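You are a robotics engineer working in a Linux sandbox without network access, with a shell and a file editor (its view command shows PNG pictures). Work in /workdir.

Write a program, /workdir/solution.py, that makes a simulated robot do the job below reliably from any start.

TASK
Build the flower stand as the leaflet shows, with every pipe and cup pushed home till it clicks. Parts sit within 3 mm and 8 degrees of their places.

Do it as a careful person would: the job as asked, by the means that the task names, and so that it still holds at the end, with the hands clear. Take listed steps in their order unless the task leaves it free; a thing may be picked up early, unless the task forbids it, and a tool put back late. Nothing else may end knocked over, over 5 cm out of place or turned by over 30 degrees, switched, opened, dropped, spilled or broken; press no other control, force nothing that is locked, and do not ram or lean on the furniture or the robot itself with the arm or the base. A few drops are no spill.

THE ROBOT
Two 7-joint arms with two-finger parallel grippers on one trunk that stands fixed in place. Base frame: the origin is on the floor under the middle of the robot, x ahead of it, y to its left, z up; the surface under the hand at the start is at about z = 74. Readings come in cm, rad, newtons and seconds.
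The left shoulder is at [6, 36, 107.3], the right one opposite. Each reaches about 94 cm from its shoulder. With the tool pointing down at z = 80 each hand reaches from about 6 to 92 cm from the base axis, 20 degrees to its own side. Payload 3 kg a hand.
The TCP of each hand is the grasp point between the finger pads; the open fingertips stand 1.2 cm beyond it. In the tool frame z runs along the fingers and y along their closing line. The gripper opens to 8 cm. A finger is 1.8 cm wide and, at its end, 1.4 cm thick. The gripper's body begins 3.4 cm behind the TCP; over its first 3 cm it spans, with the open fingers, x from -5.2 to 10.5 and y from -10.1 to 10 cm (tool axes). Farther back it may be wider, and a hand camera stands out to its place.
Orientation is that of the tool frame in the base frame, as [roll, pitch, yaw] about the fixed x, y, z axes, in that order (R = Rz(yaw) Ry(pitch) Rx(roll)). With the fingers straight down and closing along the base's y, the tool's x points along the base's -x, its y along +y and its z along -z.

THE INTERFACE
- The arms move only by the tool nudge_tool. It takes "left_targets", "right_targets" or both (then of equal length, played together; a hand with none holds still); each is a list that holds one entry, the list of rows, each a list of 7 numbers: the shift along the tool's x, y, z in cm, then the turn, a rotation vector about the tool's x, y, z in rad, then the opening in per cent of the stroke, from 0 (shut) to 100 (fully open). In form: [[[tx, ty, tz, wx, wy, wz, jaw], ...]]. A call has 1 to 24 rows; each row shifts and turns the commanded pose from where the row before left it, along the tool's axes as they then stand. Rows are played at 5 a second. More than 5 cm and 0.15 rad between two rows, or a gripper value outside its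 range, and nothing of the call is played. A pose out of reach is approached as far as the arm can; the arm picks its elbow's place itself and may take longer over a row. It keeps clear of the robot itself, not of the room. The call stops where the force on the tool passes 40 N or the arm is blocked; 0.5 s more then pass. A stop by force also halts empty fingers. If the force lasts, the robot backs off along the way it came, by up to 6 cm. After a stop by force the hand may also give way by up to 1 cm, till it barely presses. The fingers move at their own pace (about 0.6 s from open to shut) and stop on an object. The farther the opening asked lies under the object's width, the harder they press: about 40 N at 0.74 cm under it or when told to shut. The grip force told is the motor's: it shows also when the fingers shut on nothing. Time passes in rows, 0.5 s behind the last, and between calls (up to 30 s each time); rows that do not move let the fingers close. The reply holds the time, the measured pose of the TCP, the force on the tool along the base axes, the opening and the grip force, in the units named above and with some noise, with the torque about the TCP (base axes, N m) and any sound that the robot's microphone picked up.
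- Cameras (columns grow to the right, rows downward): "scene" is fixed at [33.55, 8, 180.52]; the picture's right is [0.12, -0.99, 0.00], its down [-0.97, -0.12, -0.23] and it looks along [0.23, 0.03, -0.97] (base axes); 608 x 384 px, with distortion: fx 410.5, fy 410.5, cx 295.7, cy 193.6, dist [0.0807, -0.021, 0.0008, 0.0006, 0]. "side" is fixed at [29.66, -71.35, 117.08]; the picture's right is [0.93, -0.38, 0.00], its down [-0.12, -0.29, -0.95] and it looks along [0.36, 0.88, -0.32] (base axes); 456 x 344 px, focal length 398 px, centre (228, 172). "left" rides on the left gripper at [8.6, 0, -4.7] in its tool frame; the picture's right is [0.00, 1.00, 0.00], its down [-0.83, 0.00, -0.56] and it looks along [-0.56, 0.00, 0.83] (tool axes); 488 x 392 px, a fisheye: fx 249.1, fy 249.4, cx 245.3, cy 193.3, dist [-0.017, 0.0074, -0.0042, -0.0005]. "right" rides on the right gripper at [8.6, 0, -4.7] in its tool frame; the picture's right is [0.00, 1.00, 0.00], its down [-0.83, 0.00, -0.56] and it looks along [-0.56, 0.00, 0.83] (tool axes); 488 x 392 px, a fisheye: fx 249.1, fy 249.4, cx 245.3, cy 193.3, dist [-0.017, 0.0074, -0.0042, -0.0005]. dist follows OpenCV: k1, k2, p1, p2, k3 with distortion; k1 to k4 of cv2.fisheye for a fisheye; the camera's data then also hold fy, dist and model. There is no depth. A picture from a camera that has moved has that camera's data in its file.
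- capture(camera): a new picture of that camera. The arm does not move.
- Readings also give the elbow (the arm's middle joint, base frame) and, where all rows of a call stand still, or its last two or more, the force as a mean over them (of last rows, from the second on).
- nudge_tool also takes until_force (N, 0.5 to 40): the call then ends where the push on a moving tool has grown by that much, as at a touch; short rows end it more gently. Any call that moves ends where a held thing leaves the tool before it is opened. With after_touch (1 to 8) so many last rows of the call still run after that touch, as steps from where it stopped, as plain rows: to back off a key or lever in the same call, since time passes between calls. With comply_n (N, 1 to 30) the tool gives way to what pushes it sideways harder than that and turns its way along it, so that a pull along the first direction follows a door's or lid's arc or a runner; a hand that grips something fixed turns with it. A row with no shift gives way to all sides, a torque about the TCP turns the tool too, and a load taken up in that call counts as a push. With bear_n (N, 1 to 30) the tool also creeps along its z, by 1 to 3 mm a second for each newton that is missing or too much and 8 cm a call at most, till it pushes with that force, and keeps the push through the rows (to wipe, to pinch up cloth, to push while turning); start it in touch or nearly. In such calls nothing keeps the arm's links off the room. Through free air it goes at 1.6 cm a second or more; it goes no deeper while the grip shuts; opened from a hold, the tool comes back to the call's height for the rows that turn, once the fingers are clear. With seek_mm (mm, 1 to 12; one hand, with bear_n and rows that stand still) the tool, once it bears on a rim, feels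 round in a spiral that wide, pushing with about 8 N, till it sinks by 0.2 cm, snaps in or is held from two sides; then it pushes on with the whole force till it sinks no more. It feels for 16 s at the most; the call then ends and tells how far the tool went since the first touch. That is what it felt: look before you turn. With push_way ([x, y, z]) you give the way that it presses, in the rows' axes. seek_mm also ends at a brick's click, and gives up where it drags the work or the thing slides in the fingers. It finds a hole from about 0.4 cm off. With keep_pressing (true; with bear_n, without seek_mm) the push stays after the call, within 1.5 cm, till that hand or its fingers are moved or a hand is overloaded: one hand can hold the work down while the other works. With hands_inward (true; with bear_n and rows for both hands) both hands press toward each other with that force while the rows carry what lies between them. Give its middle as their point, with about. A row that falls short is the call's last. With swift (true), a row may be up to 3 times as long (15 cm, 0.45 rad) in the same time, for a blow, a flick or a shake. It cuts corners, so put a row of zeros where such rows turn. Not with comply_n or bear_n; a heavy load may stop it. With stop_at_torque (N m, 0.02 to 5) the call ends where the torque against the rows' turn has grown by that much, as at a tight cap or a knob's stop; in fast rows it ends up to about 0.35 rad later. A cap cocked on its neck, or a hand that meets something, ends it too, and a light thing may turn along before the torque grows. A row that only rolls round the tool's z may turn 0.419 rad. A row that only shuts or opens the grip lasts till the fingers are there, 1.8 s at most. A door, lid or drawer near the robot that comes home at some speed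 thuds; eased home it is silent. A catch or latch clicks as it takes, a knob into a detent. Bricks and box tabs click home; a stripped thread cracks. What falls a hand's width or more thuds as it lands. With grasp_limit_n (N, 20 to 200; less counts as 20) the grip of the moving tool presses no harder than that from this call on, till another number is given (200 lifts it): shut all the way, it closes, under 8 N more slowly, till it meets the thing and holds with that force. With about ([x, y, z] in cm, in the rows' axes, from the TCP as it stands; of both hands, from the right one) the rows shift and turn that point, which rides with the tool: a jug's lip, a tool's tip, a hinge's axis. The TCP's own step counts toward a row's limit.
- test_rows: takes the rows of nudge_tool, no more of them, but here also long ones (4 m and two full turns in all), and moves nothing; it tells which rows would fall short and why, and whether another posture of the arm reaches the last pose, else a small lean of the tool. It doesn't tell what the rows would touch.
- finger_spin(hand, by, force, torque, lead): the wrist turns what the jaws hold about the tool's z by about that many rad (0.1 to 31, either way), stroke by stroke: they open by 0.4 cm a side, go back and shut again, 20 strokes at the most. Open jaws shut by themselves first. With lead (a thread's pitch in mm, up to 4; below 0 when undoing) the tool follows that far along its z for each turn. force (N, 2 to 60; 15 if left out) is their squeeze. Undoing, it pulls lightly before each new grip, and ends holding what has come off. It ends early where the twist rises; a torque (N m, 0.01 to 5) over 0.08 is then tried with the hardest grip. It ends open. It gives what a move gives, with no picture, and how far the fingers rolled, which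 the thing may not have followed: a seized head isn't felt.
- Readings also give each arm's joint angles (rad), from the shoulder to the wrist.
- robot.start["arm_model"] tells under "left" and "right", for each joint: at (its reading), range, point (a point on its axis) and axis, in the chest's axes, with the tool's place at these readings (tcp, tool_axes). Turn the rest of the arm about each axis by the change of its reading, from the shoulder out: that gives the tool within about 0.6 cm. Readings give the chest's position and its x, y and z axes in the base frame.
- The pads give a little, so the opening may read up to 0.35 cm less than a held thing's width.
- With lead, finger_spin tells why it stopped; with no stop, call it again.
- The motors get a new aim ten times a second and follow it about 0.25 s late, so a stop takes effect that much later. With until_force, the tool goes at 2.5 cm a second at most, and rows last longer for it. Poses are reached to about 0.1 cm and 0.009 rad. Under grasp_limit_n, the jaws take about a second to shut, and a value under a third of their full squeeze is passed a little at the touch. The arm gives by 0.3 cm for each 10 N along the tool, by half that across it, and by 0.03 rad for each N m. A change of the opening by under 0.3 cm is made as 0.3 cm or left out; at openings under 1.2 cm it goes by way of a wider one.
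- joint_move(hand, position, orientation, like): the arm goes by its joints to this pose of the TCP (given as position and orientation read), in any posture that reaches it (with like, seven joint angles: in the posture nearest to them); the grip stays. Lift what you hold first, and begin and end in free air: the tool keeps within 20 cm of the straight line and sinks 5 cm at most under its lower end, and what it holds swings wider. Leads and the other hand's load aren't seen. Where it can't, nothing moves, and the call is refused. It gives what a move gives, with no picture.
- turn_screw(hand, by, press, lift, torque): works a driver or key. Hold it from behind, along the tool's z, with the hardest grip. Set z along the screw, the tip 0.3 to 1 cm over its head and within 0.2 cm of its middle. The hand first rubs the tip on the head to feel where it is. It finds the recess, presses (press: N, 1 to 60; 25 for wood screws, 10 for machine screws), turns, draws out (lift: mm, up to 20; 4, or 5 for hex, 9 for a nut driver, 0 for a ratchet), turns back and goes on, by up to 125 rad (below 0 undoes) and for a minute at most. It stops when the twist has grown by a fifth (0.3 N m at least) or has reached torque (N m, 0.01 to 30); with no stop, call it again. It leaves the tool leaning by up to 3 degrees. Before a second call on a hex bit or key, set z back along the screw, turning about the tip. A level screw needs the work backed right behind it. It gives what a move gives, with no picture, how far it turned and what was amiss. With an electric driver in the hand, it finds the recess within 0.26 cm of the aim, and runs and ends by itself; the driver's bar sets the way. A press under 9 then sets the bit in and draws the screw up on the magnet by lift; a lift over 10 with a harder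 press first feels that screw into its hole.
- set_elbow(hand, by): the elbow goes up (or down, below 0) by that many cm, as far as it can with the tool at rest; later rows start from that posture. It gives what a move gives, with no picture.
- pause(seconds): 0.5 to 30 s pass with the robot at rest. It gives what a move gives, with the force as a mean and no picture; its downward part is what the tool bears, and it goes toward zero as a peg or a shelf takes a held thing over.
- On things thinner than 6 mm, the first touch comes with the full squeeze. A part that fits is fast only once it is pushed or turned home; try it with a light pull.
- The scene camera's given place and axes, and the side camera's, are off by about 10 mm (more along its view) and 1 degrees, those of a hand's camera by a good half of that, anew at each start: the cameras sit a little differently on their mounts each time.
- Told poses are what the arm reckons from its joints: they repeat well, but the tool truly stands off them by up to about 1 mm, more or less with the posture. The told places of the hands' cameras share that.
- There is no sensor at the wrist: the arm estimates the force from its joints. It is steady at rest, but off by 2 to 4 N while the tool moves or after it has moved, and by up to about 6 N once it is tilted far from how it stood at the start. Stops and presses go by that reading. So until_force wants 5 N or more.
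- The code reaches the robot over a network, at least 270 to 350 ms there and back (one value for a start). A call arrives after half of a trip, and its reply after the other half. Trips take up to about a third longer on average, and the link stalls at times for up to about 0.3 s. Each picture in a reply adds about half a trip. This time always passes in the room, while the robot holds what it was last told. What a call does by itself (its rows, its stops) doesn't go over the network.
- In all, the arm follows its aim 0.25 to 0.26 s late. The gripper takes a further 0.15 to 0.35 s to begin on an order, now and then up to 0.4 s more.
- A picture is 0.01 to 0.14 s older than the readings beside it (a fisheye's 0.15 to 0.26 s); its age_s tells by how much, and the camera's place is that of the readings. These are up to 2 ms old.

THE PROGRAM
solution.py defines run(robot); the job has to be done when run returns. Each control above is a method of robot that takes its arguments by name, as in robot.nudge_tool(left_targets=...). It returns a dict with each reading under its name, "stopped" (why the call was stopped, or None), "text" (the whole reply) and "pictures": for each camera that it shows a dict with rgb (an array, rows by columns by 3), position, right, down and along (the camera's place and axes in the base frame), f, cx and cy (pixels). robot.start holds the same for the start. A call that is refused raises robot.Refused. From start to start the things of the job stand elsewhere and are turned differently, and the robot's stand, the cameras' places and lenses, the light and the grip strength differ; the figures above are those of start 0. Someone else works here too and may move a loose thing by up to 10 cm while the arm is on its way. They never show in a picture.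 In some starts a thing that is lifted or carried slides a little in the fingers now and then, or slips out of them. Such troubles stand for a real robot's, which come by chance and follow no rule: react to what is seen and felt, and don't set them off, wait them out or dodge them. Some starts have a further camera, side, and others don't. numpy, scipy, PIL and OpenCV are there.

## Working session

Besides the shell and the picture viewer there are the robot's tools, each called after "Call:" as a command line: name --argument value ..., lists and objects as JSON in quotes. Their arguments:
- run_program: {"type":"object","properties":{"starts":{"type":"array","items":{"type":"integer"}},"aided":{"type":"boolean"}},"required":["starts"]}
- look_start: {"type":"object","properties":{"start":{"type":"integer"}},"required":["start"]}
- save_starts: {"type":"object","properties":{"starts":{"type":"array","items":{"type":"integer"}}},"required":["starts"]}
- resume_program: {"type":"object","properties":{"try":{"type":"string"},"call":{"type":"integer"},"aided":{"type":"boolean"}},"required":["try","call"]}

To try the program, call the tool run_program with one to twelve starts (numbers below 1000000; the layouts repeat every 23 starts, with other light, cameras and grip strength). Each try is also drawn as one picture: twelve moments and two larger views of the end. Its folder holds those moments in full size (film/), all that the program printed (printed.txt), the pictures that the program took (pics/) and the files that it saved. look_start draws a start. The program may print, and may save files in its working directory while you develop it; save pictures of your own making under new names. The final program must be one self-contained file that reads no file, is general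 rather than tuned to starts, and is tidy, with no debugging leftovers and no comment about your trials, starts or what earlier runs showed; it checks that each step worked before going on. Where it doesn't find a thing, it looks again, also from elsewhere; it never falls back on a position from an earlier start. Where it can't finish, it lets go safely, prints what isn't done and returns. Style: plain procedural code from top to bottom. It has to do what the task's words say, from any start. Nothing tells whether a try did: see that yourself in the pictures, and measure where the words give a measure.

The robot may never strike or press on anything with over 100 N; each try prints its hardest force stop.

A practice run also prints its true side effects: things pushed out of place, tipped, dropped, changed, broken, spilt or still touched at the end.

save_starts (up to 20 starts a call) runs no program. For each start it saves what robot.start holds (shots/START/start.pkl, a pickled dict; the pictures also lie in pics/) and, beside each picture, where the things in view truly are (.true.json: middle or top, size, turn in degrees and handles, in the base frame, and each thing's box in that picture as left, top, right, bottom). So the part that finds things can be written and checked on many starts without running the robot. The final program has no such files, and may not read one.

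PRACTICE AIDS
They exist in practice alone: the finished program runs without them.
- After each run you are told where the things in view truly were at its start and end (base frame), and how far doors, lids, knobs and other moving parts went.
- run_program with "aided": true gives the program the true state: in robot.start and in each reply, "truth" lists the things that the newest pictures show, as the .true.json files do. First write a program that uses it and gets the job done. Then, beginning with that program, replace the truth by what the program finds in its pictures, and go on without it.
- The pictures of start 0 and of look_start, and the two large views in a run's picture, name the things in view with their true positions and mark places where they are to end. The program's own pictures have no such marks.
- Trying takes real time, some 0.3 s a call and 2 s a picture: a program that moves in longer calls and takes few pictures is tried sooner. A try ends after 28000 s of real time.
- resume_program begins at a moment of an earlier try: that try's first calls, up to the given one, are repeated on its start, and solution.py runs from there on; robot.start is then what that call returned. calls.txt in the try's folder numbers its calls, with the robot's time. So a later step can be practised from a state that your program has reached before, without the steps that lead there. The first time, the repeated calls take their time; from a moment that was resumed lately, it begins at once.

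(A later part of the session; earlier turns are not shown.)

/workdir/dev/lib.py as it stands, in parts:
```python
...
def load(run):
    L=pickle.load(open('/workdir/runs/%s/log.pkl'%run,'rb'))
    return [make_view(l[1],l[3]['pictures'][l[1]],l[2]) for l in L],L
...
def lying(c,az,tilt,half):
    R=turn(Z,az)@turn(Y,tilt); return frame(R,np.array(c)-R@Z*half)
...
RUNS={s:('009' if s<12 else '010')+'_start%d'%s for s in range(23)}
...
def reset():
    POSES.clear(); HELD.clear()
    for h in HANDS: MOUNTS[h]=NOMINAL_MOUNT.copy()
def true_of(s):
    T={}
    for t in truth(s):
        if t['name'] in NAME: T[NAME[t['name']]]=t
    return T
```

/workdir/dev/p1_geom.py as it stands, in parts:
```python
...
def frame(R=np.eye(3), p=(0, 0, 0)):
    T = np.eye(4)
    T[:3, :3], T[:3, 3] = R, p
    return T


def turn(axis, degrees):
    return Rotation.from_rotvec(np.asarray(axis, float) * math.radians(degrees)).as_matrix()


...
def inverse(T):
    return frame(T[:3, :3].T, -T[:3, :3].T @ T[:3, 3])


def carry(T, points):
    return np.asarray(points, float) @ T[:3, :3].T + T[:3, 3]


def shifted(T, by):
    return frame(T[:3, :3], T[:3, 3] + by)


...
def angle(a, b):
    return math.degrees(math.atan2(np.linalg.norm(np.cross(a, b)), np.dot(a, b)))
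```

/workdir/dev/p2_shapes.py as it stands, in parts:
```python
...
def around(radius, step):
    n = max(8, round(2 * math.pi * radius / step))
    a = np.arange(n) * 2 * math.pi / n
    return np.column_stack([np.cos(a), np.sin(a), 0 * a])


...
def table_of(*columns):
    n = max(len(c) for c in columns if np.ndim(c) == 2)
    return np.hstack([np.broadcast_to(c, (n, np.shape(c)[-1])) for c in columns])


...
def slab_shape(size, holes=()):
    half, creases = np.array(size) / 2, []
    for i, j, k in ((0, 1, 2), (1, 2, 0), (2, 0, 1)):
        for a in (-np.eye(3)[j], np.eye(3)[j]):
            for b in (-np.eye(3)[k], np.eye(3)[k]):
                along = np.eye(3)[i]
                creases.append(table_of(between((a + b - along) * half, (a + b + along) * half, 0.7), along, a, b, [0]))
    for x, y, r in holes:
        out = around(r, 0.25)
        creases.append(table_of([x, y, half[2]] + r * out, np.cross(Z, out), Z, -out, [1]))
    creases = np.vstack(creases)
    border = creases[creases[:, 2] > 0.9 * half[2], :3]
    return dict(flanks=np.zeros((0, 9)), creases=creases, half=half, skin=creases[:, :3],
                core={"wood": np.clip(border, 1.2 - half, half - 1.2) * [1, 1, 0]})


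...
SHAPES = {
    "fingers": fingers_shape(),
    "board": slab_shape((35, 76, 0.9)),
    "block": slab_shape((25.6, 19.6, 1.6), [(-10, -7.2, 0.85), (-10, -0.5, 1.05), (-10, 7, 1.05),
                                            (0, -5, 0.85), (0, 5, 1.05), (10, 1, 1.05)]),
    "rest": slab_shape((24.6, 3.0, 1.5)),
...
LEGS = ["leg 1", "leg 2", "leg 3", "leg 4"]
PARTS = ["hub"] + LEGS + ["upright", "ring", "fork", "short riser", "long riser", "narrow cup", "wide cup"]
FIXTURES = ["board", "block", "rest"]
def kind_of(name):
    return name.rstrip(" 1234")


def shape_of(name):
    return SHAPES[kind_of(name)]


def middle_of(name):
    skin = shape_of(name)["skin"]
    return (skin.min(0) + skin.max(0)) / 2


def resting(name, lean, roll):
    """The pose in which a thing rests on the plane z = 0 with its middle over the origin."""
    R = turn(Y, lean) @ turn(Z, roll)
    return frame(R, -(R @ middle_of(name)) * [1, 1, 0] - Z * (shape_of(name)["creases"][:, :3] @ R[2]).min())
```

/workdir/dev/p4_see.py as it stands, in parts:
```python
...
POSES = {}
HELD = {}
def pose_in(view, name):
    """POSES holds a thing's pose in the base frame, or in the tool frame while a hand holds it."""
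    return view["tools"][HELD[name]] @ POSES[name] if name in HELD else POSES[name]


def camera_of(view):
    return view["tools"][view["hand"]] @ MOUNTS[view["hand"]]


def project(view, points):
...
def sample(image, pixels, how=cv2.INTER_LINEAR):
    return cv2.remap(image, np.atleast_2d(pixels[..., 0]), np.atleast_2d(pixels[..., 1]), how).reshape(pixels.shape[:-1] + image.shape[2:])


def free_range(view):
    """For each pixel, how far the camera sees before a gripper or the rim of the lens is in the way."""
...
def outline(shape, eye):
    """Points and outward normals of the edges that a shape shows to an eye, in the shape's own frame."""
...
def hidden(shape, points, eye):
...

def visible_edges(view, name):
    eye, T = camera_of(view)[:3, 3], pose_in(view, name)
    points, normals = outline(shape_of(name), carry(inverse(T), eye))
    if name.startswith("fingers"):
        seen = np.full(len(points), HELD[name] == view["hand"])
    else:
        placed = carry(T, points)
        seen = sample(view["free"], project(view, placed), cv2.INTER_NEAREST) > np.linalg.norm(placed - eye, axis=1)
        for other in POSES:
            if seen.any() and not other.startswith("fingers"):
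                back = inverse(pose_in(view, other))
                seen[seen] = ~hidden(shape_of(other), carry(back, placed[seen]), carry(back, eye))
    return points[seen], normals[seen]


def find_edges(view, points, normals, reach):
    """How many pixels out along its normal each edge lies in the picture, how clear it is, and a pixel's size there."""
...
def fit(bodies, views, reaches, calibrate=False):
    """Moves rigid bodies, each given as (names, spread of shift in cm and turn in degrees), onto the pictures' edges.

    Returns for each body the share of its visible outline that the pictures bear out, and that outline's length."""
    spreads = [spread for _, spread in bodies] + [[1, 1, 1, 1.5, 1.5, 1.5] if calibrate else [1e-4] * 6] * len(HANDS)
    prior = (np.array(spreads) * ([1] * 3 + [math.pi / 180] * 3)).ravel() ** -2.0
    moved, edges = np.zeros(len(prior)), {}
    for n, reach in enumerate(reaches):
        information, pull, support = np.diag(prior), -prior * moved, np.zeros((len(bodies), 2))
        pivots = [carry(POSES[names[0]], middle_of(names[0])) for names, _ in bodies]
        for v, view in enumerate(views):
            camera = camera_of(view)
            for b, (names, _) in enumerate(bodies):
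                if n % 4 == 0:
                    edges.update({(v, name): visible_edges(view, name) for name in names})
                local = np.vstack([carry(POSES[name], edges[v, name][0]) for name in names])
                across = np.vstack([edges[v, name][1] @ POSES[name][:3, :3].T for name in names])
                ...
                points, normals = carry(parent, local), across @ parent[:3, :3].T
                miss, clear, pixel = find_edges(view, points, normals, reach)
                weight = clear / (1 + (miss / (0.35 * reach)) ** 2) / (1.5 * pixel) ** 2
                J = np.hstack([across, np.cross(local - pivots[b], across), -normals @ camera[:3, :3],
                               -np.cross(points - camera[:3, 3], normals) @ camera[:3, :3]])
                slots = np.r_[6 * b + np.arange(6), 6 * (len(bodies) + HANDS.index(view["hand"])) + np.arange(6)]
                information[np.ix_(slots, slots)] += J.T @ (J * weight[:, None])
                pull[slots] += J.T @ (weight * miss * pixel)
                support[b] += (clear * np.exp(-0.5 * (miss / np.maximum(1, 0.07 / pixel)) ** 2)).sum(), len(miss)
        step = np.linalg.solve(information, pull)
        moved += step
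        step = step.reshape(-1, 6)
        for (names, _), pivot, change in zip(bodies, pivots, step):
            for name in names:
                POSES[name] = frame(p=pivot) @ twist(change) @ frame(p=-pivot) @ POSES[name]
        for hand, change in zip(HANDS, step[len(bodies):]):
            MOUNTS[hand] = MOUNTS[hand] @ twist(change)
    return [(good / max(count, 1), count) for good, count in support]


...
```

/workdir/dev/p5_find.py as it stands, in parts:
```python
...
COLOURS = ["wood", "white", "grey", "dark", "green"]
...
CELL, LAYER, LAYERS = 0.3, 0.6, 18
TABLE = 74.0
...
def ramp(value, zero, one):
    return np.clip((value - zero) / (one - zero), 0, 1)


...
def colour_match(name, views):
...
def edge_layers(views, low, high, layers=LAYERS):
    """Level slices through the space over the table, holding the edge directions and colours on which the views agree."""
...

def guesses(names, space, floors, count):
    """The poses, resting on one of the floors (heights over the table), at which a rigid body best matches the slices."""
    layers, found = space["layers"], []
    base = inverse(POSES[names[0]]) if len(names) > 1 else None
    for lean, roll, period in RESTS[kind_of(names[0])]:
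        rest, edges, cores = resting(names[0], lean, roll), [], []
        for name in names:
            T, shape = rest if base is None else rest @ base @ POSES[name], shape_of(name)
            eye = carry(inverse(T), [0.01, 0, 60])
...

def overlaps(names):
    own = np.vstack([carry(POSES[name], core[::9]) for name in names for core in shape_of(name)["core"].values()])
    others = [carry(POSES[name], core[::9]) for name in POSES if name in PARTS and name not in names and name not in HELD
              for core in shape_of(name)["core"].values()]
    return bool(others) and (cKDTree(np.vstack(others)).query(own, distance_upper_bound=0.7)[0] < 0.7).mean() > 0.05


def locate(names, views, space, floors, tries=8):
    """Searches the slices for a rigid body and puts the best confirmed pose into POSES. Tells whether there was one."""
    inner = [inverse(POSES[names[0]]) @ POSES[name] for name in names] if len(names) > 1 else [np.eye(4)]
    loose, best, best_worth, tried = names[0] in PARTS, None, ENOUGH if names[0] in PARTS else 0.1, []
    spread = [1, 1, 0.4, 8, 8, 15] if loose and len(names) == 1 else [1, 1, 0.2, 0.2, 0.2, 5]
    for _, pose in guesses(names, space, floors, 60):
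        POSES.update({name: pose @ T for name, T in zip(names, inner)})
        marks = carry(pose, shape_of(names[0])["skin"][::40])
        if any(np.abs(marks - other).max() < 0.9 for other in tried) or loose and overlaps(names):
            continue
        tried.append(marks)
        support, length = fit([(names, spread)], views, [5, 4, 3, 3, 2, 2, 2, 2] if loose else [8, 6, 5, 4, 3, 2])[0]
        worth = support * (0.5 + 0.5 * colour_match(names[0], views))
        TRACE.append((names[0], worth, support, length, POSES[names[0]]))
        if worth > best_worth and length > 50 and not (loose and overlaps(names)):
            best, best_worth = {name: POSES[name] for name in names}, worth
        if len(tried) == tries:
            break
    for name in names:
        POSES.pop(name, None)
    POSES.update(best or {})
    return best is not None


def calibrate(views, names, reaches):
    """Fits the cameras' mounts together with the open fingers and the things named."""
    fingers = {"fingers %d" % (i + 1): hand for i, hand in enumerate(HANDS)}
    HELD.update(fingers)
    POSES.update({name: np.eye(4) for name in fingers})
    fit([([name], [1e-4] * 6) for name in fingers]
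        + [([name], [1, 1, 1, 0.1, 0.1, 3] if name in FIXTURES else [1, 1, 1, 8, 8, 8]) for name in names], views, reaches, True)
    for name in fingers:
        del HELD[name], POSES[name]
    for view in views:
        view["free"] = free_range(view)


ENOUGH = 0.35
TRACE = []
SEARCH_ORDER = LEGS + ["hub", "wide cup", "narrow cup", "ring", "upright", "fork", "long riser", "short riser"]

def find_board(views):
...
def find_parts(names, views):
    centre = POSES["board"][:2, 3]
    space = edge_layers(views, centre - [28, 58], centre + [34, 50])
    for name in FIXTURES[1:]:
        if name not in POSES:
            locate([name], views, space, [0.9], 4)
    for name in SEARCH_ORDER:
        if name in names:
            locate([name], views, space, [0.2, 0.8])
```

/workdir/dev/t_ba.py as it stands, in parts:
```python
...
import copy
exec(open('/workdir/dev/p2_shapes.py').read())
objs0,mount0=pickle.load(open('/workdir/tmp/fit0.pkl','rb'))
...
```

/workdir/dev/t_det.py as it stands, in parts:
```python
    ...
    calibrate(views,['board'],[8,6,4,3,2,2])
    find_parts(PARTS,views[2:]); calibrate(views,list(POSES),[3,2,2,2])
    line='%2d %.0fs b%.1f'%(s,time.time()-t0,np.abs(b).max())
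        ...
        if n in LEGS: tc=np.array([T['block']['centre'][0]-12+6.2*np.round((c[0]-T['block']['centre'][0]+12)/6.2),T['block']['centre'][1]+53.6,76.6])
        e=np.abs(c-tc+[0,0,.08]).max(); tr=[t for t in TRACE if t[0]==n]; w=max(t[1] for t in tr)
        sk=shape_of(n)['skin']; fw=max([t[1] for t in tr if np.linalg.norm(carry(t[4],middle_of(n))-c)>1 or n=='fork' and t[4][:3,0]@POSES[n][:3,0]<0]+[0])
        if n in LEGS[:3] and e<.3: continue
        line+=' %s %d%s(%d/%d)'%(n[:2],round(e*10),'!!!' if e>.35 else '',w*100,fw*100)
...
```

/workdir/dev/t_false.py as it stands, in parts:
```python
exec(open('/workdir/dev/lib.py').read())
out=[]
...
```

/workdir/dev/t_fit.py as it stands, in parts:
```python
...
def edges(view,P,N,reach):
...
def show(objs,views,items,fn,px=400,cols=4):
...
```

View /workdir/tmp/m.png

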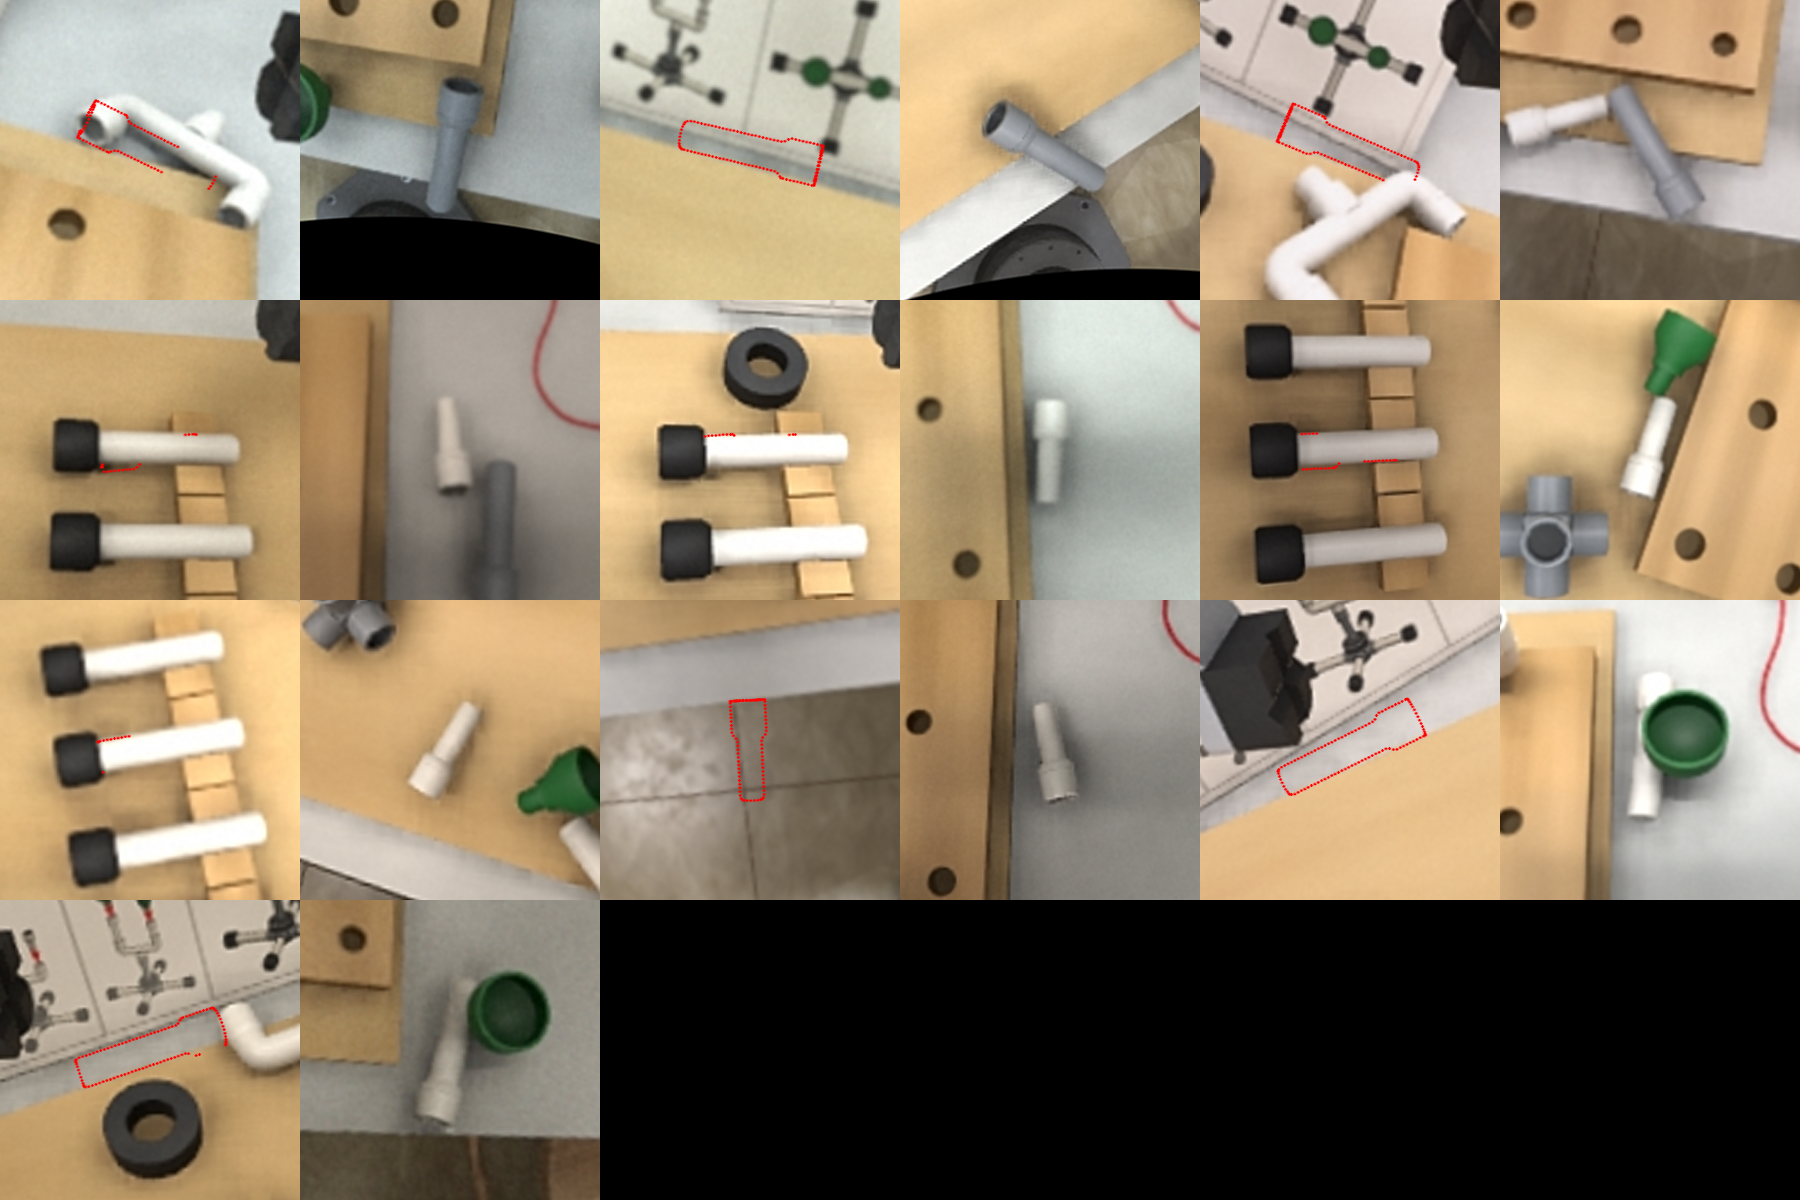

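```bash
cd /workdir/dev; python3 - <<'E'
s=open('p4_see.py').read()
s=s.replace('''def visible_edges(view, name):
    eye, T = camera_of(view)[:3, 3], pose_in(view, name)
    points, normals = outline(shape_of(name), carry(inverse(T), eye))
    if name.startswith("fingers"):
        seen = np.full(len(points), HELD[name] == view["hand"])
    else:
        placed = carry(T, points)
        seen = sample(view["free"], project(view, placed), cv2.INTER_NEAREST) > np.linalg.norm(placed - eye, axis=1)
        for other in POSES:
''','''def visible_edges(view, name, screens=POSES):
    eye, T = camera_of(view)[:3, 3], pose_in(view, name)
    points, normals = outline(shape_of(name), carry(inverse(T), eye))
    if name.startswith("fingers"):
        seen = np.full(len(points), HELD[name] == view["hand"])
    else:
        placed = carry(T, points)
        seen = sample(view["free"], project(view, placed), cv2.INTER_NEAREST) > np.linalg.norm(placed - eye, axis=1)
        for other in screens:
''')
s=s.replace('''onto the pictures' edges.

    Returns for each body the share of its visible outline that the pictures bear out, and that outline's length."""''','''onto the pictures' edges."""''')
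s=s.replace("information, pull, support = np.diag(prior), -prior * moved, np.zeros((len(bodies), 2))","information, pull = np.diag(prior), -prior * moved")
s=s.replace("                support[b] += (clear * np.exp(-0.5 * (miss / np.maximum(1, 0.07 / pixel)) ** 2)).sum(), len(miss)\n","")
s=s.replace('''    return [(good / max(count, 1), count) for good, count in support]
''','''

def support(names, views):
    """How well the pictures bear out a body's outline (0 to 1), also in its weakest direction, and how much of it they show."""
    rows = [np.zeros((0, 4))]
    for view in views:
        for name in names:
            T = pose_in(view, name)
            points, normals = visible_edges(view, name)
            if len(points):
                normals = normals @ T[:3, :3].T
                miss, clear, pixel = find_edges(view, carry(T, points), normals, 2)
                rows.append(np.column_stack([normals, clear * np.exp(-0.5 * (miss / np.maximum(1, 0.07 / pixel)) ** 2)]))
    normals, good = np.split(np.vstack(rows), [3], axis=1)
    if len(good) < 20:
        return 0.0, len(good)
    weights = np.maximum(normals @ around(1, 0.4).T, 0) ** 4
    weakest = (((good * weights).sum(0) + 2 * good.mean()) / (weights.sum(0) + 2)).min()
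    return math.sqrt(good.mean() * weakest), len(good)
''')
open('p4_see.py','w').write(s)
s=open('p5_find.py').read()
a=s.index('def locate('); b=s.index('def calibrate(')
s=s[:a]+'''def floor_at(points, slabs=FIXTURES):
    """The height of the table, or of the slab that lies on it, under each point."""
    height = np.full(points.shape[:-1], TABLE)
    for name in slabs:
        if name in POSES:
            shape, local = SHAPES[name], carry(inverse(POSES[name]), points)[..., :2]
            inside = (np.abs(local) < shape["half"][:2] - 0.2).all(-1)
            for x, y, r in shape["holes"]:
                inside &= np.linalg.norm(local - [x, y], axis=-1) > r + 0.3
            height[inside] = np.maximum(height[inside], POSES[name][2, 3] + shape["half"][2])
    return height


def floor_gap(names):
    skin = np.vstack([carry(POSES[name], shape_of(name)["skin"]) for name in names])
    return (skin[:, 2] - floor_at(skin, [name for name in FIXTURES if name not in names])).min()


def worth_of(names, views):
    """How believable it is that a body lies at its pose: by its outline, its colour, and by resting in plain sight."""
    share, length = support(names, views)
    whole = sum(len(visible_edges(view, name, names)[0]) for view in views for name in names)
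    gap = floor_gap(names)
    return (share * (0.5 + 0.5 * colour_match(names[0], views)) * ramp(length / (whole + 1), 0.1, 0.7) * ramp(length, 20, 100)
            * ramp(gap, -0.9, -0.3) * (0.7 + 0.3 * ramp(gap, 0.9, 0.3)))


def locate(names, views, space, floors, tries=10):
    """Searches the slices for a rigid body and puts the best confirmed pose into POSES. Tells whether there was one."""
    inner = [inverse(POSES[names[0]]) @ POSES[name] for name in names] if len(names) > 1 else [np.eye(4)]
    loose, best, best_worth, tried = names[0] in PARTS, None, ENOUGH if names[0] in PARTS else 0.05, []
    spread = [1, 1, 0.4, 8, 8, 15] if loose and len(names) == 1 else [1, 1, 0.2, 0.2, 0.2, 5]
    for _, pose in guesses(names, space, floors, 150):
        POSES.update({name: pose @ T for name, T in zip(names, inner)})
        marks = carry(pose, shape_of(names[0])["skin"][::40])
        if any(np.abs(marks - other).max() < 0.9 for other in tried) or abs(floor_gap(names)) > 1.1 or overlaps(names):
            continue
        tried.append(marks)
        near = [view for view in views if sample(view["free"], project(view, marks), cv2.INTER_NEAREST).max() > 100]
        fit([(names, spread)], near, [5, 4, 3, 3, 2, 2, 2, 2] if loose else [8, 6, 5, 4, 3, 2])
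        worth = worth_of(names, near)
        TRACE.append((names[0], worth, 0, 0, POSES[names[0]]))
        if worth > best_worth and not overlaps(names):
            best, best_worth = {name: POSES[name] for name in names}, worth
        if len(tried) == tries:
            break
    for name in names:
        POSES.pop(name, None)
    POSES.update(best or {})
    return best is not None


'''+s[b:]
s=s.replace("ENOUGH = 0.35","ENOUGH = 0.25")
s=s.replace('''    for name in FIXTURES[1:]:
        if name not in POSES:
            locate([name], views, space, [0.9], 4)
    for name in SEARCH_ORDER:
        if name in names:
            locate([name], views, space, [0.2, 0.8])''','''    for name in SEARCH_ORDER:
        if name in names:
            locate([name], views, space, [0.9] if name in FIXTURES else [0.2, 0.9, 2.5])''')
s=s.replace('SEARCH_ORDER = LEGS + ["hub",','SEARCH_ORDER = ["block"] + LEGS + ["rest", "hub",')
s=s.replace('''def overlaps(names):
''','''def overlaps(names):
    if names[0] in FIXTURES:
        return False
''')
open('p5_find.py','w').write(s)
s=open('p2_shapes.py').read()
s=s.replace('half=half, skin','half=half, holes=holes, skin')
open('p2_shapes.py','w').write(s)
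s=open('t_det.py').read()
s=s.replace("find_parts(PARTS,","find_parts(SEARCH_ORDER,")
open('t_det.py','w').write(s)
E
(python3 t_det.py 1 3 4 6 9 > ../tmp/a.txt 2>&1 &) ; python3 t_det.py 14 17 18 19 12; sleep 8; cat ../tmp/a.txt
```

```text
14 22s b0.4 bl 1(68/37) re 489!!!(35/24) hu 1(66/28) le 1(72/38) up 1(72/39) ri 1(77/0) fo 2(55/28) sh 2(64/57) lo 348!!!(40/35) na 0(71/45) wi 1(81/51)
17 23s b0.4 bl 1(77/35) re 488!!!(35/35) hu 1(68/30) le 1(74/39) up 1(68/37) ri 1(84/0) fo 8!!!(46/25) sh 1(69/53) lo 407!!!(51/43) na 1(76/36) wi 2(63/40)
18 26s b0.4 bl 2(84/29) re 390!!!(32/27) hu 1(72/32) le 1(71/32) up 392!!!(31/27) ri 1(84/0) fo 5!!!(39/19) sh 61!!!(47/27) lo 74!!!(42/40) na 1(79/39) wi 1(78/36)
19 34s b0.4 bl 1(79/33) re 414!!!(28/25) hu 1(65/26) le 1(72/29) up 1(72/43) ri 1(82/0) fork:MISSING(0.19) sh 2(53/44) lo 1(66/34) na 1(72/34) wi 1(70/40)
12 21s b0.4 bl 1(68/32) re 129!!!(29/28) hu 2(49/40) le 0(68/32) up 1(69/42) ri 1(85/0) fo 1(65/17) sh 1(54/23) lo 1(67/41) na 1(87/42) wi 1(70/43)
 1 17s b0.4 bl 0(80/34) re 488!!!(38/38) hu 20!!!(34/33) le 0(74/32) up 0(62/40) ri 1(87/0) fork:MISSING(0.20) sh 2(58/30) lo 1(76/38) na 1(71/55) wi 1(69/33)
 3 17s b0.3 bl 1(76/34) re 446!!!(30/29) hu 1(67/29) le 1(74/22) up 98!!!(37/36) ri 1(84/0) fork:MISSING(0.21) sh 1(52/47) lo 394!!!(42/39) na 1(83/38) wi 1(67/38)
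 4 16s b0.3 bl 3(78/29) re 487!!!(29/29) hu 3(61/27) le 2(69/20) up 1(42/35) ri 3(75/0) fo 3(69/62) sh 4!!!(45/29) lo 3(66/34) na 2(73/42) wi 2(66/34)
 6 23s b0.4 bl 1(73/29) re 128!!!(42/30) hu 14!!!(41/36) le 1(77/26) up 359!!!(50/40) ri 1(90/16) fo 1(66/56) sh 7!!!(32/29) lo 1(66/46) na 1(66/23) wi 0(69/32)
 9 19s b0.4 bl 2(77/35) re 469!!!(36/28) hu 16!!!(36/34) le 2(73/31) up 2(63/49) ri 2(83/0) fork:MISSING(0.22) sh 260!!!(30/2) lo 249!!!(44/43) na 2(87/42) wi 3(66/41)
```

```bash
cd /workdir/dev; cat > t_gt.py <<'E'
# true poses for each layout: search near the true centre only
exec(open('/workdir/dev/lib.py').read())
cv2.setNumThreads(1)
for a in sys.argv[1:]:
    s=int(a); reset(); views,L=load(RUNS[s]); T=true_of(s)
    find_board(views[:4]); calibrate(views,['board'],[8,6,4,3,2,2]); line='%2d'%s
    c=np.array(T['block']['centre'])
    for i,n in enumerate(LEGS): POSES[n]=lying([c[0]-12+6.2*i,c[1]+53.6,76.55],90,89.5,5.9)
    POSES['rest']=frame(p=[c[0]-2.7,c[1]+50.2,75.6]); POSES['block']=frame(p=c)
    V=views[2:]
    for n in ['block','rest']+LEGS:
        if n=='block':
            w=[]
            for y in (0,180): POSES[n]=frame(turn(Z,y),c); fit([([n],[.3,.3,.1,.2,.2,2])],V,[4,3,2,2]); w.append((support([n],V)[0],POSES[n]))
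            POSES[n]=max(w,key=lambda a:a[0])[1]
        else: fit([([n],[.3,.3,.1,.5,.5,2])],V,[4,3,2,2])
    for n in SEARCH_ORDER[6:]:
        c=np.array(T[n]['centre']); sp=edge_layers(views,c[:2]-12,c[:2]+12); best=[]
        for sc,P in guesses([n],sp,[0.2,0.9,1.5],300):
            m=carry(P,middle_of(n))
            if np.linalg.norm(m-c)>1.3: continue
            POSES[n]=shifted(P,c-m); fit([([n],[.2,.2,.15,12,12,15])],views,[5,4,3,3,2,2,2,2]); best.append((support([n],views)[0]-.2*np.linalg.norm(carry(POSES[n],middle_of(n))-c),POSES[n]))
            if len(best)>7: break
        if not best: line+=' %s NONE'%n; POSES.pop(n,None); continue
        POSES[n]=max(best,key=lambda a:a[0])[1]
    calibrate(views,list(POSES),[3,2,2,2])
    for n in ['rest']+SEARCH_ORDER[6:]:
        if n in POSES: line+=' %s e%.1f t%d w%d g%.1f'%(n[:2],np.linalg.norm(carry(POSES[n],middle_of(n))-T[n]['centre']),angle(POSES[n][:3,2],Z),100*worth_of([n],V),floor_gap([n]))
    print(line,flush=True); pickle.dump((POSES,MOUNTS,CASTS),open('/workdir/tmp/gt%d.pkl'%s,'wb'))
E
(python3 t_gt.py 0 1 2 3 4 5 6 7 8 9 10 11 > ../tmp/a.txt 2>&1 &) ; python3 t_gt.py 12 13 14 15 16 17 18 19 20 21 22; sleep 8; cat ../tmp/a.txt
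```

```text
12 re e0.1 t0 w52 g-0.0 hu e0.1 t15 w59 g-0.0 wi e0.2 t1 w68 g-0.0 na e0.1 t72 w87 g0.1 ri e0.1 t2 w86 g-0.1 up e0.1 t86 w68 g0.0 fo e0.3 t3 w50 g-0.0 lo e0.1 t90 w68 g0.1 sh e0.2 t84 w53 g-0.2
13 re e0.1 t0 w57 g0.0 hu e0.1 t0 w71 g0.2 wi e0.2 t2 w69 g-0.0 na e0.1 t90 w85 g0.0 ri e0.1 t2 w86 g-0.0 up e0.2 t86 w81 g0.1 fo e0.2 t98 w60 g-0.2 lo e0.0 t86 w74 g0.1 sh e0.3 t83 w59 g0.1
14 re e0.1 t0 w55 g-0.0 hu e0.1 t0 w66 g0.1 wi e0.2 t66 w81 g0.1 na e0.0 t71 w72 g0.1 ri e0.1 t1 w77 g0.0 up e0.1 t86 w71 g0.1 fo e0.1 t0 w67 g0.1 lo e0.1 t89 w73 g0.1 sh e0.1 t84 w65 g0.1
15 re e0.0 t0 w59 g0.1 hu e0.0 t0 w68 g0.2 wi e0.1 t66 w81 g-0.0 na e0.1 t72 w75 g0.2 ri e0.1 t2 w80 g0.0 up e0.0 t86 w64 g0.1 fo e0.3 t0 w50 g-0.1 lo e0.2 t93 w66 g-0.1 sh e0.0 t90 w64 g0.1
16 re e0.1 t0 w60 g0.0 hu e0.1 t0 w65 g0.0 wi e0.1 t1 w68 g-0.1 na e0.3 t72 w77 g-0.2 ri e0.0 t1 w80 g-0.0 up e0.0 t87 w67 g-0.0 fo e0.2 t0 w58 g-0.1 lo e0.1 t86 w75 g-0.1 sh e0.1 t84 w63 g-0.0
17 re e0.1 t0 w66 g0.1 hu e0.0 t0 w68 g0.2 wi e0.2 t1 w64 g-0.2 na e0.1 t71 w76 g0.1 ri e0.0 t2 w85 g0.0 up e0.2 t86 w66 g-0.0 fo e0.1 t92 w68 g0.2 lo e0.1 t85 w52 g-0.3 sh e0.1 t83 w68 g0.0
18 re e0.1 t0 w59 g-0.1 hu e0.1 t0 w71 g0.1 wi e0.1 t0 w76 g-0.0 na e0.2 t72 w82 g0.0 ri e0.1 t3 w85 g-0.1 up e0.3 t93 w29 g-0.5 fo e0.1 t91 w72 g0.2 lo e0.1 t84 w77 g0.1 sh e0.2 t84 w80 g0.1
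19 re e0.1 t0 w61 g-0.0 hu e0.1 t0 w66 g0.1 wi e0.1 t1 w71 g0.0 na e0.1 t72 w77 g0.1 ri e0.2 t2 w83 g-0.1 up e0.1 t86 w73 g0.0 fo e0.3 t0 w58 g-0.0 lo e0.1 t87 w68 g0.1 sh e0.2 t83 w53 g-0.3
20 re e0.1 t0 w61 g0.0 hu e0.0 t0 w70 g0.2 wi e0.1 t1 w73 g-0.0 na e0.1 t71 w79 g-0.0 ri e0.1 t17 w86 g-0.1 up e0.1 t86 w79 g0.0 fo e0.1 t0 w61 g0.0 lo e0.1 t90 w72 g0.0 sh e0.1 t98 w74 g0.0
 0 re e0.2 t0 w58 g-0.1 hu e0.2 t0 w70 g0.1 wi e0.2 t0 w70 g-0.1 na e0.2 t71 w73 g0.1 ri e0.3 t2 w85 g0.1 up e0.2 t86 w72 g0.0 fo e0.2 t0 w62 g0.1 lo e0.3 t86 w81 g-0.1 sh e0.2 t83 w70 g-0.1
 1 re e0.1 t0 w62 g0.0 hu e0.0 t0 w73 g0.2 wi e0.2 t2 w68 g-0.1 na e0.2 t71 w75 g-0.2 ri e0.0 t1 w87 g0.0 up e0.1 t86 w72 g0.0 fo e0.1 t0 w59 g-0.0 lo e0.0 t82 w78 g0.1 sh e0.3 t82 w53 g-0.4
 2 re e0.1 t0 w58 g-0.0 hu e0.1 t0 w70 g0.1 wi e0.2 t3 w66 g-0.1 na e0.1 t72 w82 g0.1 ri e0.1 t3 w86 g0.0 up e0.2 t86 w69 g0.0 fo e0.1 t90 w76 g0.2 lo e0.1 t86 w71 g-0.0 sh e0.1 t82 w69 g-0.1
 3 re e0.0 t0 w65 g-0.0 hu e0.1 t0 w67 g0.2 wi e0.2 t0 w69 g-0.1 na e0.0 t72 w83 g0.1 ri e0.0 t2 w85 g-0.0 up e0.3 t88 w40 g0.1 fo e0.2 t82 w66 g0.1 lo e0.5 t86 w47 g-0.5 sh e0.2 t83 w48 g-0.3
 4 re e0.3 t0 w56 g-0.1 hu e0.3 t1 w62 g-0.0 wi e0.3 t0 w67 g-0.1 na e0.2 t72 w73 g0.0 ri e0.3 t4 w75 g0.0 up e0.3 t85 w44 g0.0 fo e0.3 t91 w70 g0.3 lo e0.3 t95 w65 g-0.1 sh e0.4 t84 w54 g-0.0
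 5 re e0.1 t0 w59 g-0.0 hu e0.1 t0 w71 g0.1 wi e0.3 t1 w67 g-0.2 na e0.2 t86 w80 g-0.2 ri e0.2 t4 w84 g0.0 up e0.1 t86 w76 g0.0 fo e0.1 t91 w70 g0.1 lo e0.1 t86 w75 g-0.0 sh e0.2 t84 w68 g0.1
 6 re e0.1 t0 w59 g0.0 hu e0.1 t0 w70 g0.2 wi e0.1 t0 w68 g-0.1 na e0.1 t71 w67 g-0.0 ri e0.1 t2 w89 g-0.1 up e0.1 t78 w57 g-0.1 fo e0.1 t91 w67 g0.0 lo e0.1 t86 w75 g0.0 sh e0.2 t81 w45 g-0.4
 7 re e0.2 t0 w58 g-0.1 hu e0.1 t0 w71 g0.1 wi e0.2 t2 w74 g-0.1 na e0.1 t71 w82 g0.0 ri e0.1 t1 w88 g-0.1 up e0.1 t86 w73 g-0.1 fo e0.1 t77 w70 g0.0 lo e0.1 t96 w74 g-0.1 sh e0.1 t84 w78 g0.0
 8 re e0.2 t0 w54 g-0.1 hu e0.1 t0 w62 g0.2 wi e0.2 t0 w60 g0.0 na e0.1 t72 w72 g0.1 ri e0.2 t3 w77 g-0.2 up e0.1 t85 w67 g-0.1 fo e0.1 t91 w71 g0.3 lo e0.1 t93 w66 g0.2 sh e0.1 t82 w70 g0.1
 9 re e0.3 t0 w65 g0.0 hu e0.2 t0 w74 g-0.0 wi e0.3 t4 w69 g-0.1 na e0.2 t71 w87 g-0.0 ri e0.2 t2 w80 g-0.0 up e0.2 t93 w62 g-0.1 fo e0.2 t0 w62 g0.1 lo e0.3 t86 w47 g-0.1 sh e0.3 t85 w75 g0.0
10 re e0.1 t0 w56 g-0.1 hu e0.0 t0 w68 g0.1 wi e0.1 t1 w67 g-0.0 na e0.1 t73 w88 g-0.0 ri e0.1 t2 w84 g-0.1 up e0.1 t86 w75 g0.0 fo e0.2 t76 w66 g-0.0 lo e0.0 t86 w71 g0.1 sh e0.2 t77 w72 g0.1
11 re e0.1 t0 w57 g-0.0 hu e0.1 t0 w70 g0.1 wi e0.1 t0 w61 g-0.1 na e0.2 t71 w74 g-0.1 ri e0.1 t17 w84 g-0.0 up e0.1 t86 w67 g-0.1 fo e0.1 t90 w67 g0.2 lo e0.1 t87 w63 g0.1 sh e0.1 t84 w69 g0.1Traceback (most recent call last):
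  File "/workdir/dev/t_gt.py", line 28, in <module>
    if n in POSES: line+=' %s e%.1f t%d w%d g%.1f'%(n[:2],np.linalg.norm(carry(POSES[n],middle_of(n))-T[n]['centre']),angle(POSES[n][:3,2],Z),100*worth_of([n],V),floor_gap([n]))
                                                                                                      ~^^^
KeyError: 'rest'
```

```bash
cd /workdir/dev; sed -i "s/for n in \['rest'\]+SEARCH_ORDER\[6:\]:/for n in SEARCH_ORDER[6:]:/" t_gt.py; (python3 t_gt.py 21 22 > ../tmp/a.txt 2>&1 &)
cat > t_rank.py <<'E'
exec(open('/workdir/dev/lib.py').read())
cv2.setNumThreads(1)
for a in sys.argv[1:]:
    s=int(a); reset(); views,L=load(RUNS[s]); P,M,C=pickle.load(open('/workdir/tmp/gt%d.pkl'%s,'rb')); POSES.update(P); MOUNTS.update(M); CASTS.update(C)
    for v in views: v['free']=free_range(v)
    centre=POSES['board'][:2,3]; sp=edge_layers(views[2:],centre-[28,58],centre+[34,50]); line='%2d'%s
    for n in ['rest']+SEARCH_ORDER[6:]:
        G=guesses([n],sp,[0.9] if n=='rest' else [0.2,0.9,2.5],2000); c=carry(P[n],middle_of(n)); sk=shape_of(n)['skin']; tree=cKDTree(carry(P[n],sk))
        r=[i for i,(sc,T) in enumerate(G) if np.linalg.norm(carry(T,middle_of(n))-c)<1.5 and tree.query(carry(T,sk[::10]))[0].max()<1.2]
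        line+=' %s %s'%(n[:2],'%d(%.2f/%.2f)'%(r[0],G[r[0]][0],G[0][0]) if r else '--')
    print(line,flush=True)
E
python3 t_rank.py 1 3 4 6 9 14 17 18 19; cat ../tmp/a.txt
```

```text
 1 re -- hu 0(0.41/0.41) wi 0(0.84/0.84) na 0(0.71/0.71) ri 0(0.64/0.64) up 0(0.46/0.46) fo 98(0.32/0.43) lo 0(0.71/0.71) sh 29(0.44/0.57)
 3 re -- hu 0(0.39/0.39) wi 0(0.77/0.77) na 0(0.54/0.54) ri 0(0.62/0.62) up 101(0.20/0.43) fo 58(0.36/0.45) lo 0(0.74/0.74) sh 9(0.52/0.61)
 4 re 90(0.21/0.62) hu 0(0.42/0.42) wi 0(0.90/0.90) na 0(0.65/0.65) ri 0(0.60/0.60) up 0(0.56/0.56) fo 0(0.55/0.55) lo 2(0.63/0.65) sh 4(0.53/0.60)
 6 re -- hu 0(0.42/0.42) wi 0(0.87/0.87) na 0(0.60/0.60) ri 0(0.62/0.62) up -- fo 0(0.52/0.52) lo 0(0.81/0.81) sh 36(0.43/0.64)
 9 re -- hu 0(0.39/0.39) wi 0(0.71/0.71) na 2(0.48/0.52) ri 0(0.65/0.65) up 1(0.48/0.49) fo 67(0.37/0.43) lo 106(0.32/0.66) sh 0(0.73/0.73)
14 re -- hu 0(0.39/0.39) wi 0(0.53/0.53) na 0(0.59/0.59) ri 0(0.60/0.60) up 0(0.56/0.56) fo 0(0.49/0.49) lo 3(0.64/0.67) sh 0(0.68/0.68)
17 re -- hu 0(0.39/0.39) wi 0(0.78/0.78) na 0(0.62/0.62) ri 0(0.57/0.57) up 0(0.44/0.44) fo 0(0.54/0.54) lo 29(0.42/0.67) sh 0(0.64/0.64)
18 re -- hu 0(0.43/0.43) wi 0(0.85/0.85) na 0(0.60/0.60) ri 0(0.60/0.60) up 0(0.35/0.35) fo 0(0.60/0.60) lo 0(0.81/0.81) sh 0(0.61/0.61)
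19 re -- hu 0(0.42/0.42) wi 0(0.86/0.86) na 0(0.52/0.52) ri 0(0.57/0.57) up 0(0.43/0.43) fo 18(0.39/0.49) lo 0(0.74/0.74) sh 6(0.54/0.59)
21 hu e0.1 t16 w62 g0.0 wi e0.1 t2 w71 g-0.0 na e0.1 t72 w81 g0.1 ri e0.1 t3 w80 g-0.1 up e0.2 t85 w55 g-0.1 fo e0.1 t92 w72 g0.2 lo e0.1 t85 w64 g-0.0 sh e0.1 t86 w74 g0.1
22 hu e0.1 t0 w66 g0.2 wi e0.1 t0 w69 g-0.0 na e0.2 t71 w75 g-0.0 ri e0.1 t2 w80 g0.0 up e0.1 t85 w57 g-0.1 fo e0.1 t91 w73 g0.2 lo e0.1 t87 w67 g-0.1 sh e0.2 t81 w41 g-0.4
```

```bash
cd /workdir/dev; python3 - <<'E'
s=open('p5_find.py').read()
a=s.index('def guesses('); b=s.index('def overlaps(')
s=s[:a]+'''def guesses(names, inner, rest, period, space, floors):
    """The poses, best first, at which a body in one resting pose matches the slices, on floors given by their heights over the table."""
    layers, found, edges, cores = space["layers"], [], [], []
    for name, T in zip(names, rest @ inner):
        shape, eye = shape_of(name), carry(inverse(T), [0.01, 0, 60])
        points, normals = outline(shape, eye)
        normals = normals @ T[:3, :3].T
        edges.append(table_of(carry(T, points) + 0.05 * normals, normals)[~hidden(shape, points, eye)])
        cores += [table_of(carry(T, core[::len(core) // 12 + 1]), [2 + COLOURS.index(c)]) for c, core in shape["core"].items()]
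    edges, cores = (rows[rows[:, 2] < LAYER * len(layers) - max(floors) - 0.3] for rows in (np.vstack(edges), np.vstack(cores)))
    lengthwise = np.abs(edges[:, 3]) > np.abs(edges[:, 4])
    groups = [group[np.linspace(0, len(group) - 1, 22).astype(int)] for group in (edges[lengthwise], edges[~lengthwise])]
    for floor in floors:
        best, best_yaw = np.zeros((2, *layers.shape[2:]), np.float32)
        for yaw in np.arange(0, period, min(10, 45 / np.hypot(edges[:, 0], edges[:, 1]).max())):
            R, sums, terms = turn(Z, yaw), np.zeros((3, *best.shape), np.float32), [(2, p, int(p[3]), 1 / len(cores)) for p in cores]
            for which, group in enumerate(groups):
                for point, twice in zip(group, 2 * (np.arctan2(group[:, 4], group[:, 3]) + math.radians(yaw))):
                    terms += [(which, point, 0, math.cos(twice) / len(group)), (which, point, 1, math.sin(twice) / len(group))]
            for which, point, channel, weight in terms:
                x, y, z = (round(v) for v in (R @ point[:3] + Z * (floor - 0.2)) / [CELL, CELL, LAYER])
                into = sums[which, max(-x, 0):best.shape[0] - max(x, 0), max(-y, 0):best.shape[1] - max(y, 0)]
                cv2.scaleAdd(layers[max(z, 0), channel, max(x, 0):, max(y, 0):][:into.shape[0], :into.shape[1]], weight, into, into)
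            score = np.sqrt(np.maximum(sums[0], 0) * np.maximum(sums[1], 0)) * (0.1 + sums[2])
            best_yaw[score > best] = yaw
            best = np.maximum(best, score)
        for x, y in np.argwhere((best == cv2.dilate(best, np.ones((7, 7)))) & (best > 0.2 * best.max())):
            spot = [*(space["low"] + CELL * np.array([x, y])), TABLE + floor]
            found.append((best[x, y], frame(turn(Z, best_yaw[x, y]), spot) @ rest))
    return sorted(found, key=lambda guess: -guess[0])


'''+s[b:]
a=s.index('def locate('); b=s.index('def calibrate(')
s=s[:a]+'''def locate(names, views, space, floors=(0.2, 0.9, 2.5), tries=10):
    """Searches the slices for a rigid body and puts the best confirmed pose into POSES. Tells whether there was one."""
    inner = np.array([inverse(POSES[names[0]]) @ POSES[name] for name in names] if len(names) > 1 else [np.eye(4)])
    loose, best, best_worth, rests = names[0] in PARTS, None, ENOUGH if names[0] in PARTS else 0.05, RESTS[kind_of(names[0])]
    spread = [1, 1, 0.4, 8, 8, 15] if loose and len(names) == 1 else [1, 1, 0.2, 0.2, 0.2, 5]
    for lean, roll, period in rests:
        tried = []
        for _, pose in guesses(names, inner, resting(names[0], lean, roll), period, space, floors)[:150]:
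            POSES.update(zip(names, pose @ inner))
            marks = carry(pose, shape_of(names[0])["skin"][::40])
            if any(np.abs(marks - other).max() < 0.9 for other in tried) or abs(floor_gap(names)) > 1.1 or overlaps(names):
                continue
            tried.append(marks)
            near = [view for view in views if sample(view["free"], project(view, marks), cv2.INTER_NEAREST).max() > 100]
            fit([(names, spread)], near, [5, 4, 3, 3, 2, 2, 2, 2] if loose else [8, 6, 5, 4, 3, 2])
            worth = worth_of(names, near)
            TRACE.append((names[0], worth, 0, 0, POSES[names[0]]))
            if worth > best_worth and not overlaps(names):
                best, best_worth = {name: POSES[name] for name in names}, worth
            if len(tried) > tries / len(rests):
                break
    for name in names:
        POSES.pop(name, None)
    POSES.update(best or {})
    return best is not None


'''+s[b:]
s=s.replace('SEARCH_ORDER = ["block"] + LEGS + ["rest", "hub",','SEARCH_ORDER = ["block"] + LEGS + ["hub",')
s=s.replace('''            locate([name], views, space, [0.9] if name in FIXTURES else [0.2, 0.9, 2.5])''','''            locate([name], views, space, [0.9] if name in FIXTURES else [0.2, 0.9, 2.5])
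    if "rest" not in POSES and all(leg in POSES for leg in LEGS):
        under = np.median([carry(POSES[leg], 2.5 * Z) for leg in LEGS], 0)
        POSES["rest"] = frame(POSES["board"][:3, :3], [*under[:2], TABLE + 1.65])
        fit([(["rest"], [1, 1, 0.1, 0.1, 0.1, 2])], views, [6, 5, 4, 3, 2])''')
open('p5_find.py','w').write(s)
s=open('t_det.py').read()
s=s.replace("w=max(t[1] for t in tr)","w=max([t[1] for t in tr]+[0])")
s=s.replace("        if n in LEGS[:3] and e<.3: continue","        if (n in LEGS or n in FIXTURES or n=='ring') and e<.35: continue\n        if n in ('fork','upright','long riser','short riser','narrow cup','wide cup'): e=max(e,cKDTree(carry(GT[n],sk)).query(carry(POSES[n],sk))[0].max()-.35)")
s=s.replace("    line='%2d","    GT=pickle.load(open('/workdir/tmp/gt%d.pkl'%(s%23),'rb'))[0]\n    line='%2d")
open('t_det.py','w').write(s)
E
(python3 t_det.py 1 3 4 6 9 > ../tmp/a.txt 2>&1 &) ; python3 t_det.py 14 17 18 19 12; sleep 8; cat ../tmp/a.txt
```

```text
14 24s b0.4 hu 1(66/34) up 1(73/35) fo 1(66/39) sh 2(64/57) lo 6!!!(52/47) na 0(71/42) wi 2(81/51)
17 24s b0.4 hu 1(68/33) up 1(53/37) fo 1(66/65) sh 1(69/53) lo 625!!!(55/50) na 0(76/36) wi 2(63/42)
18 37s b0.4 hu 1(71/32) up 7!!!(37/35) fo 1(73/67) sh 2(77/56) lo 1(74/55) na 1(79/35) wi 1(77/36)
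19 14s b0.4 hu 0(65/31) up 1(72/32) fo 2(58/49) sh 2(53/38) lo 1(66/49) na 1(74/34) wi 1(70/39)
12 14s b0.4 hu 2(47/35) up 1(69/41) fo 1(65/28) sh 17!!!(36/32) lo 1(67/46) na 1(87/43) wi 1(71/44)
 1 22s b0.4 hu 1(73/31) up 0(64/35) fo 0(58/34) sh 2(58/43) lo 1(72/31) na 1(71/55) wi 1(69/37)
 3 18s b0.3 hu 1(67/35) up 372!!!(55/38) fo 1(62/55) sh 1(52/43) lo 8!!!(55/49) na 0(83/37) wi 1(67/36)
 4 23s b0.3 hu 3(61/29) up 2(41/36) fo 3(69/33) sh 4!!!(46/45) lo 3(64/33) na 2(73/33) wi 2(67/34)
 6 22s b0.4 hu 2(71/34) up 360!!!(40/36) fo 1(66/56) sh 5!!!(45/42) lo 1(66/56) na 1(66/22) wi 1(69/33)
 9 13s b0.4 hu 2(75/40) up 5!!!(53/51) fo 2(63/34) sh 3(75/33) lo 637!!!(55/48) na 2(87/27) wi 3(66/42)
```

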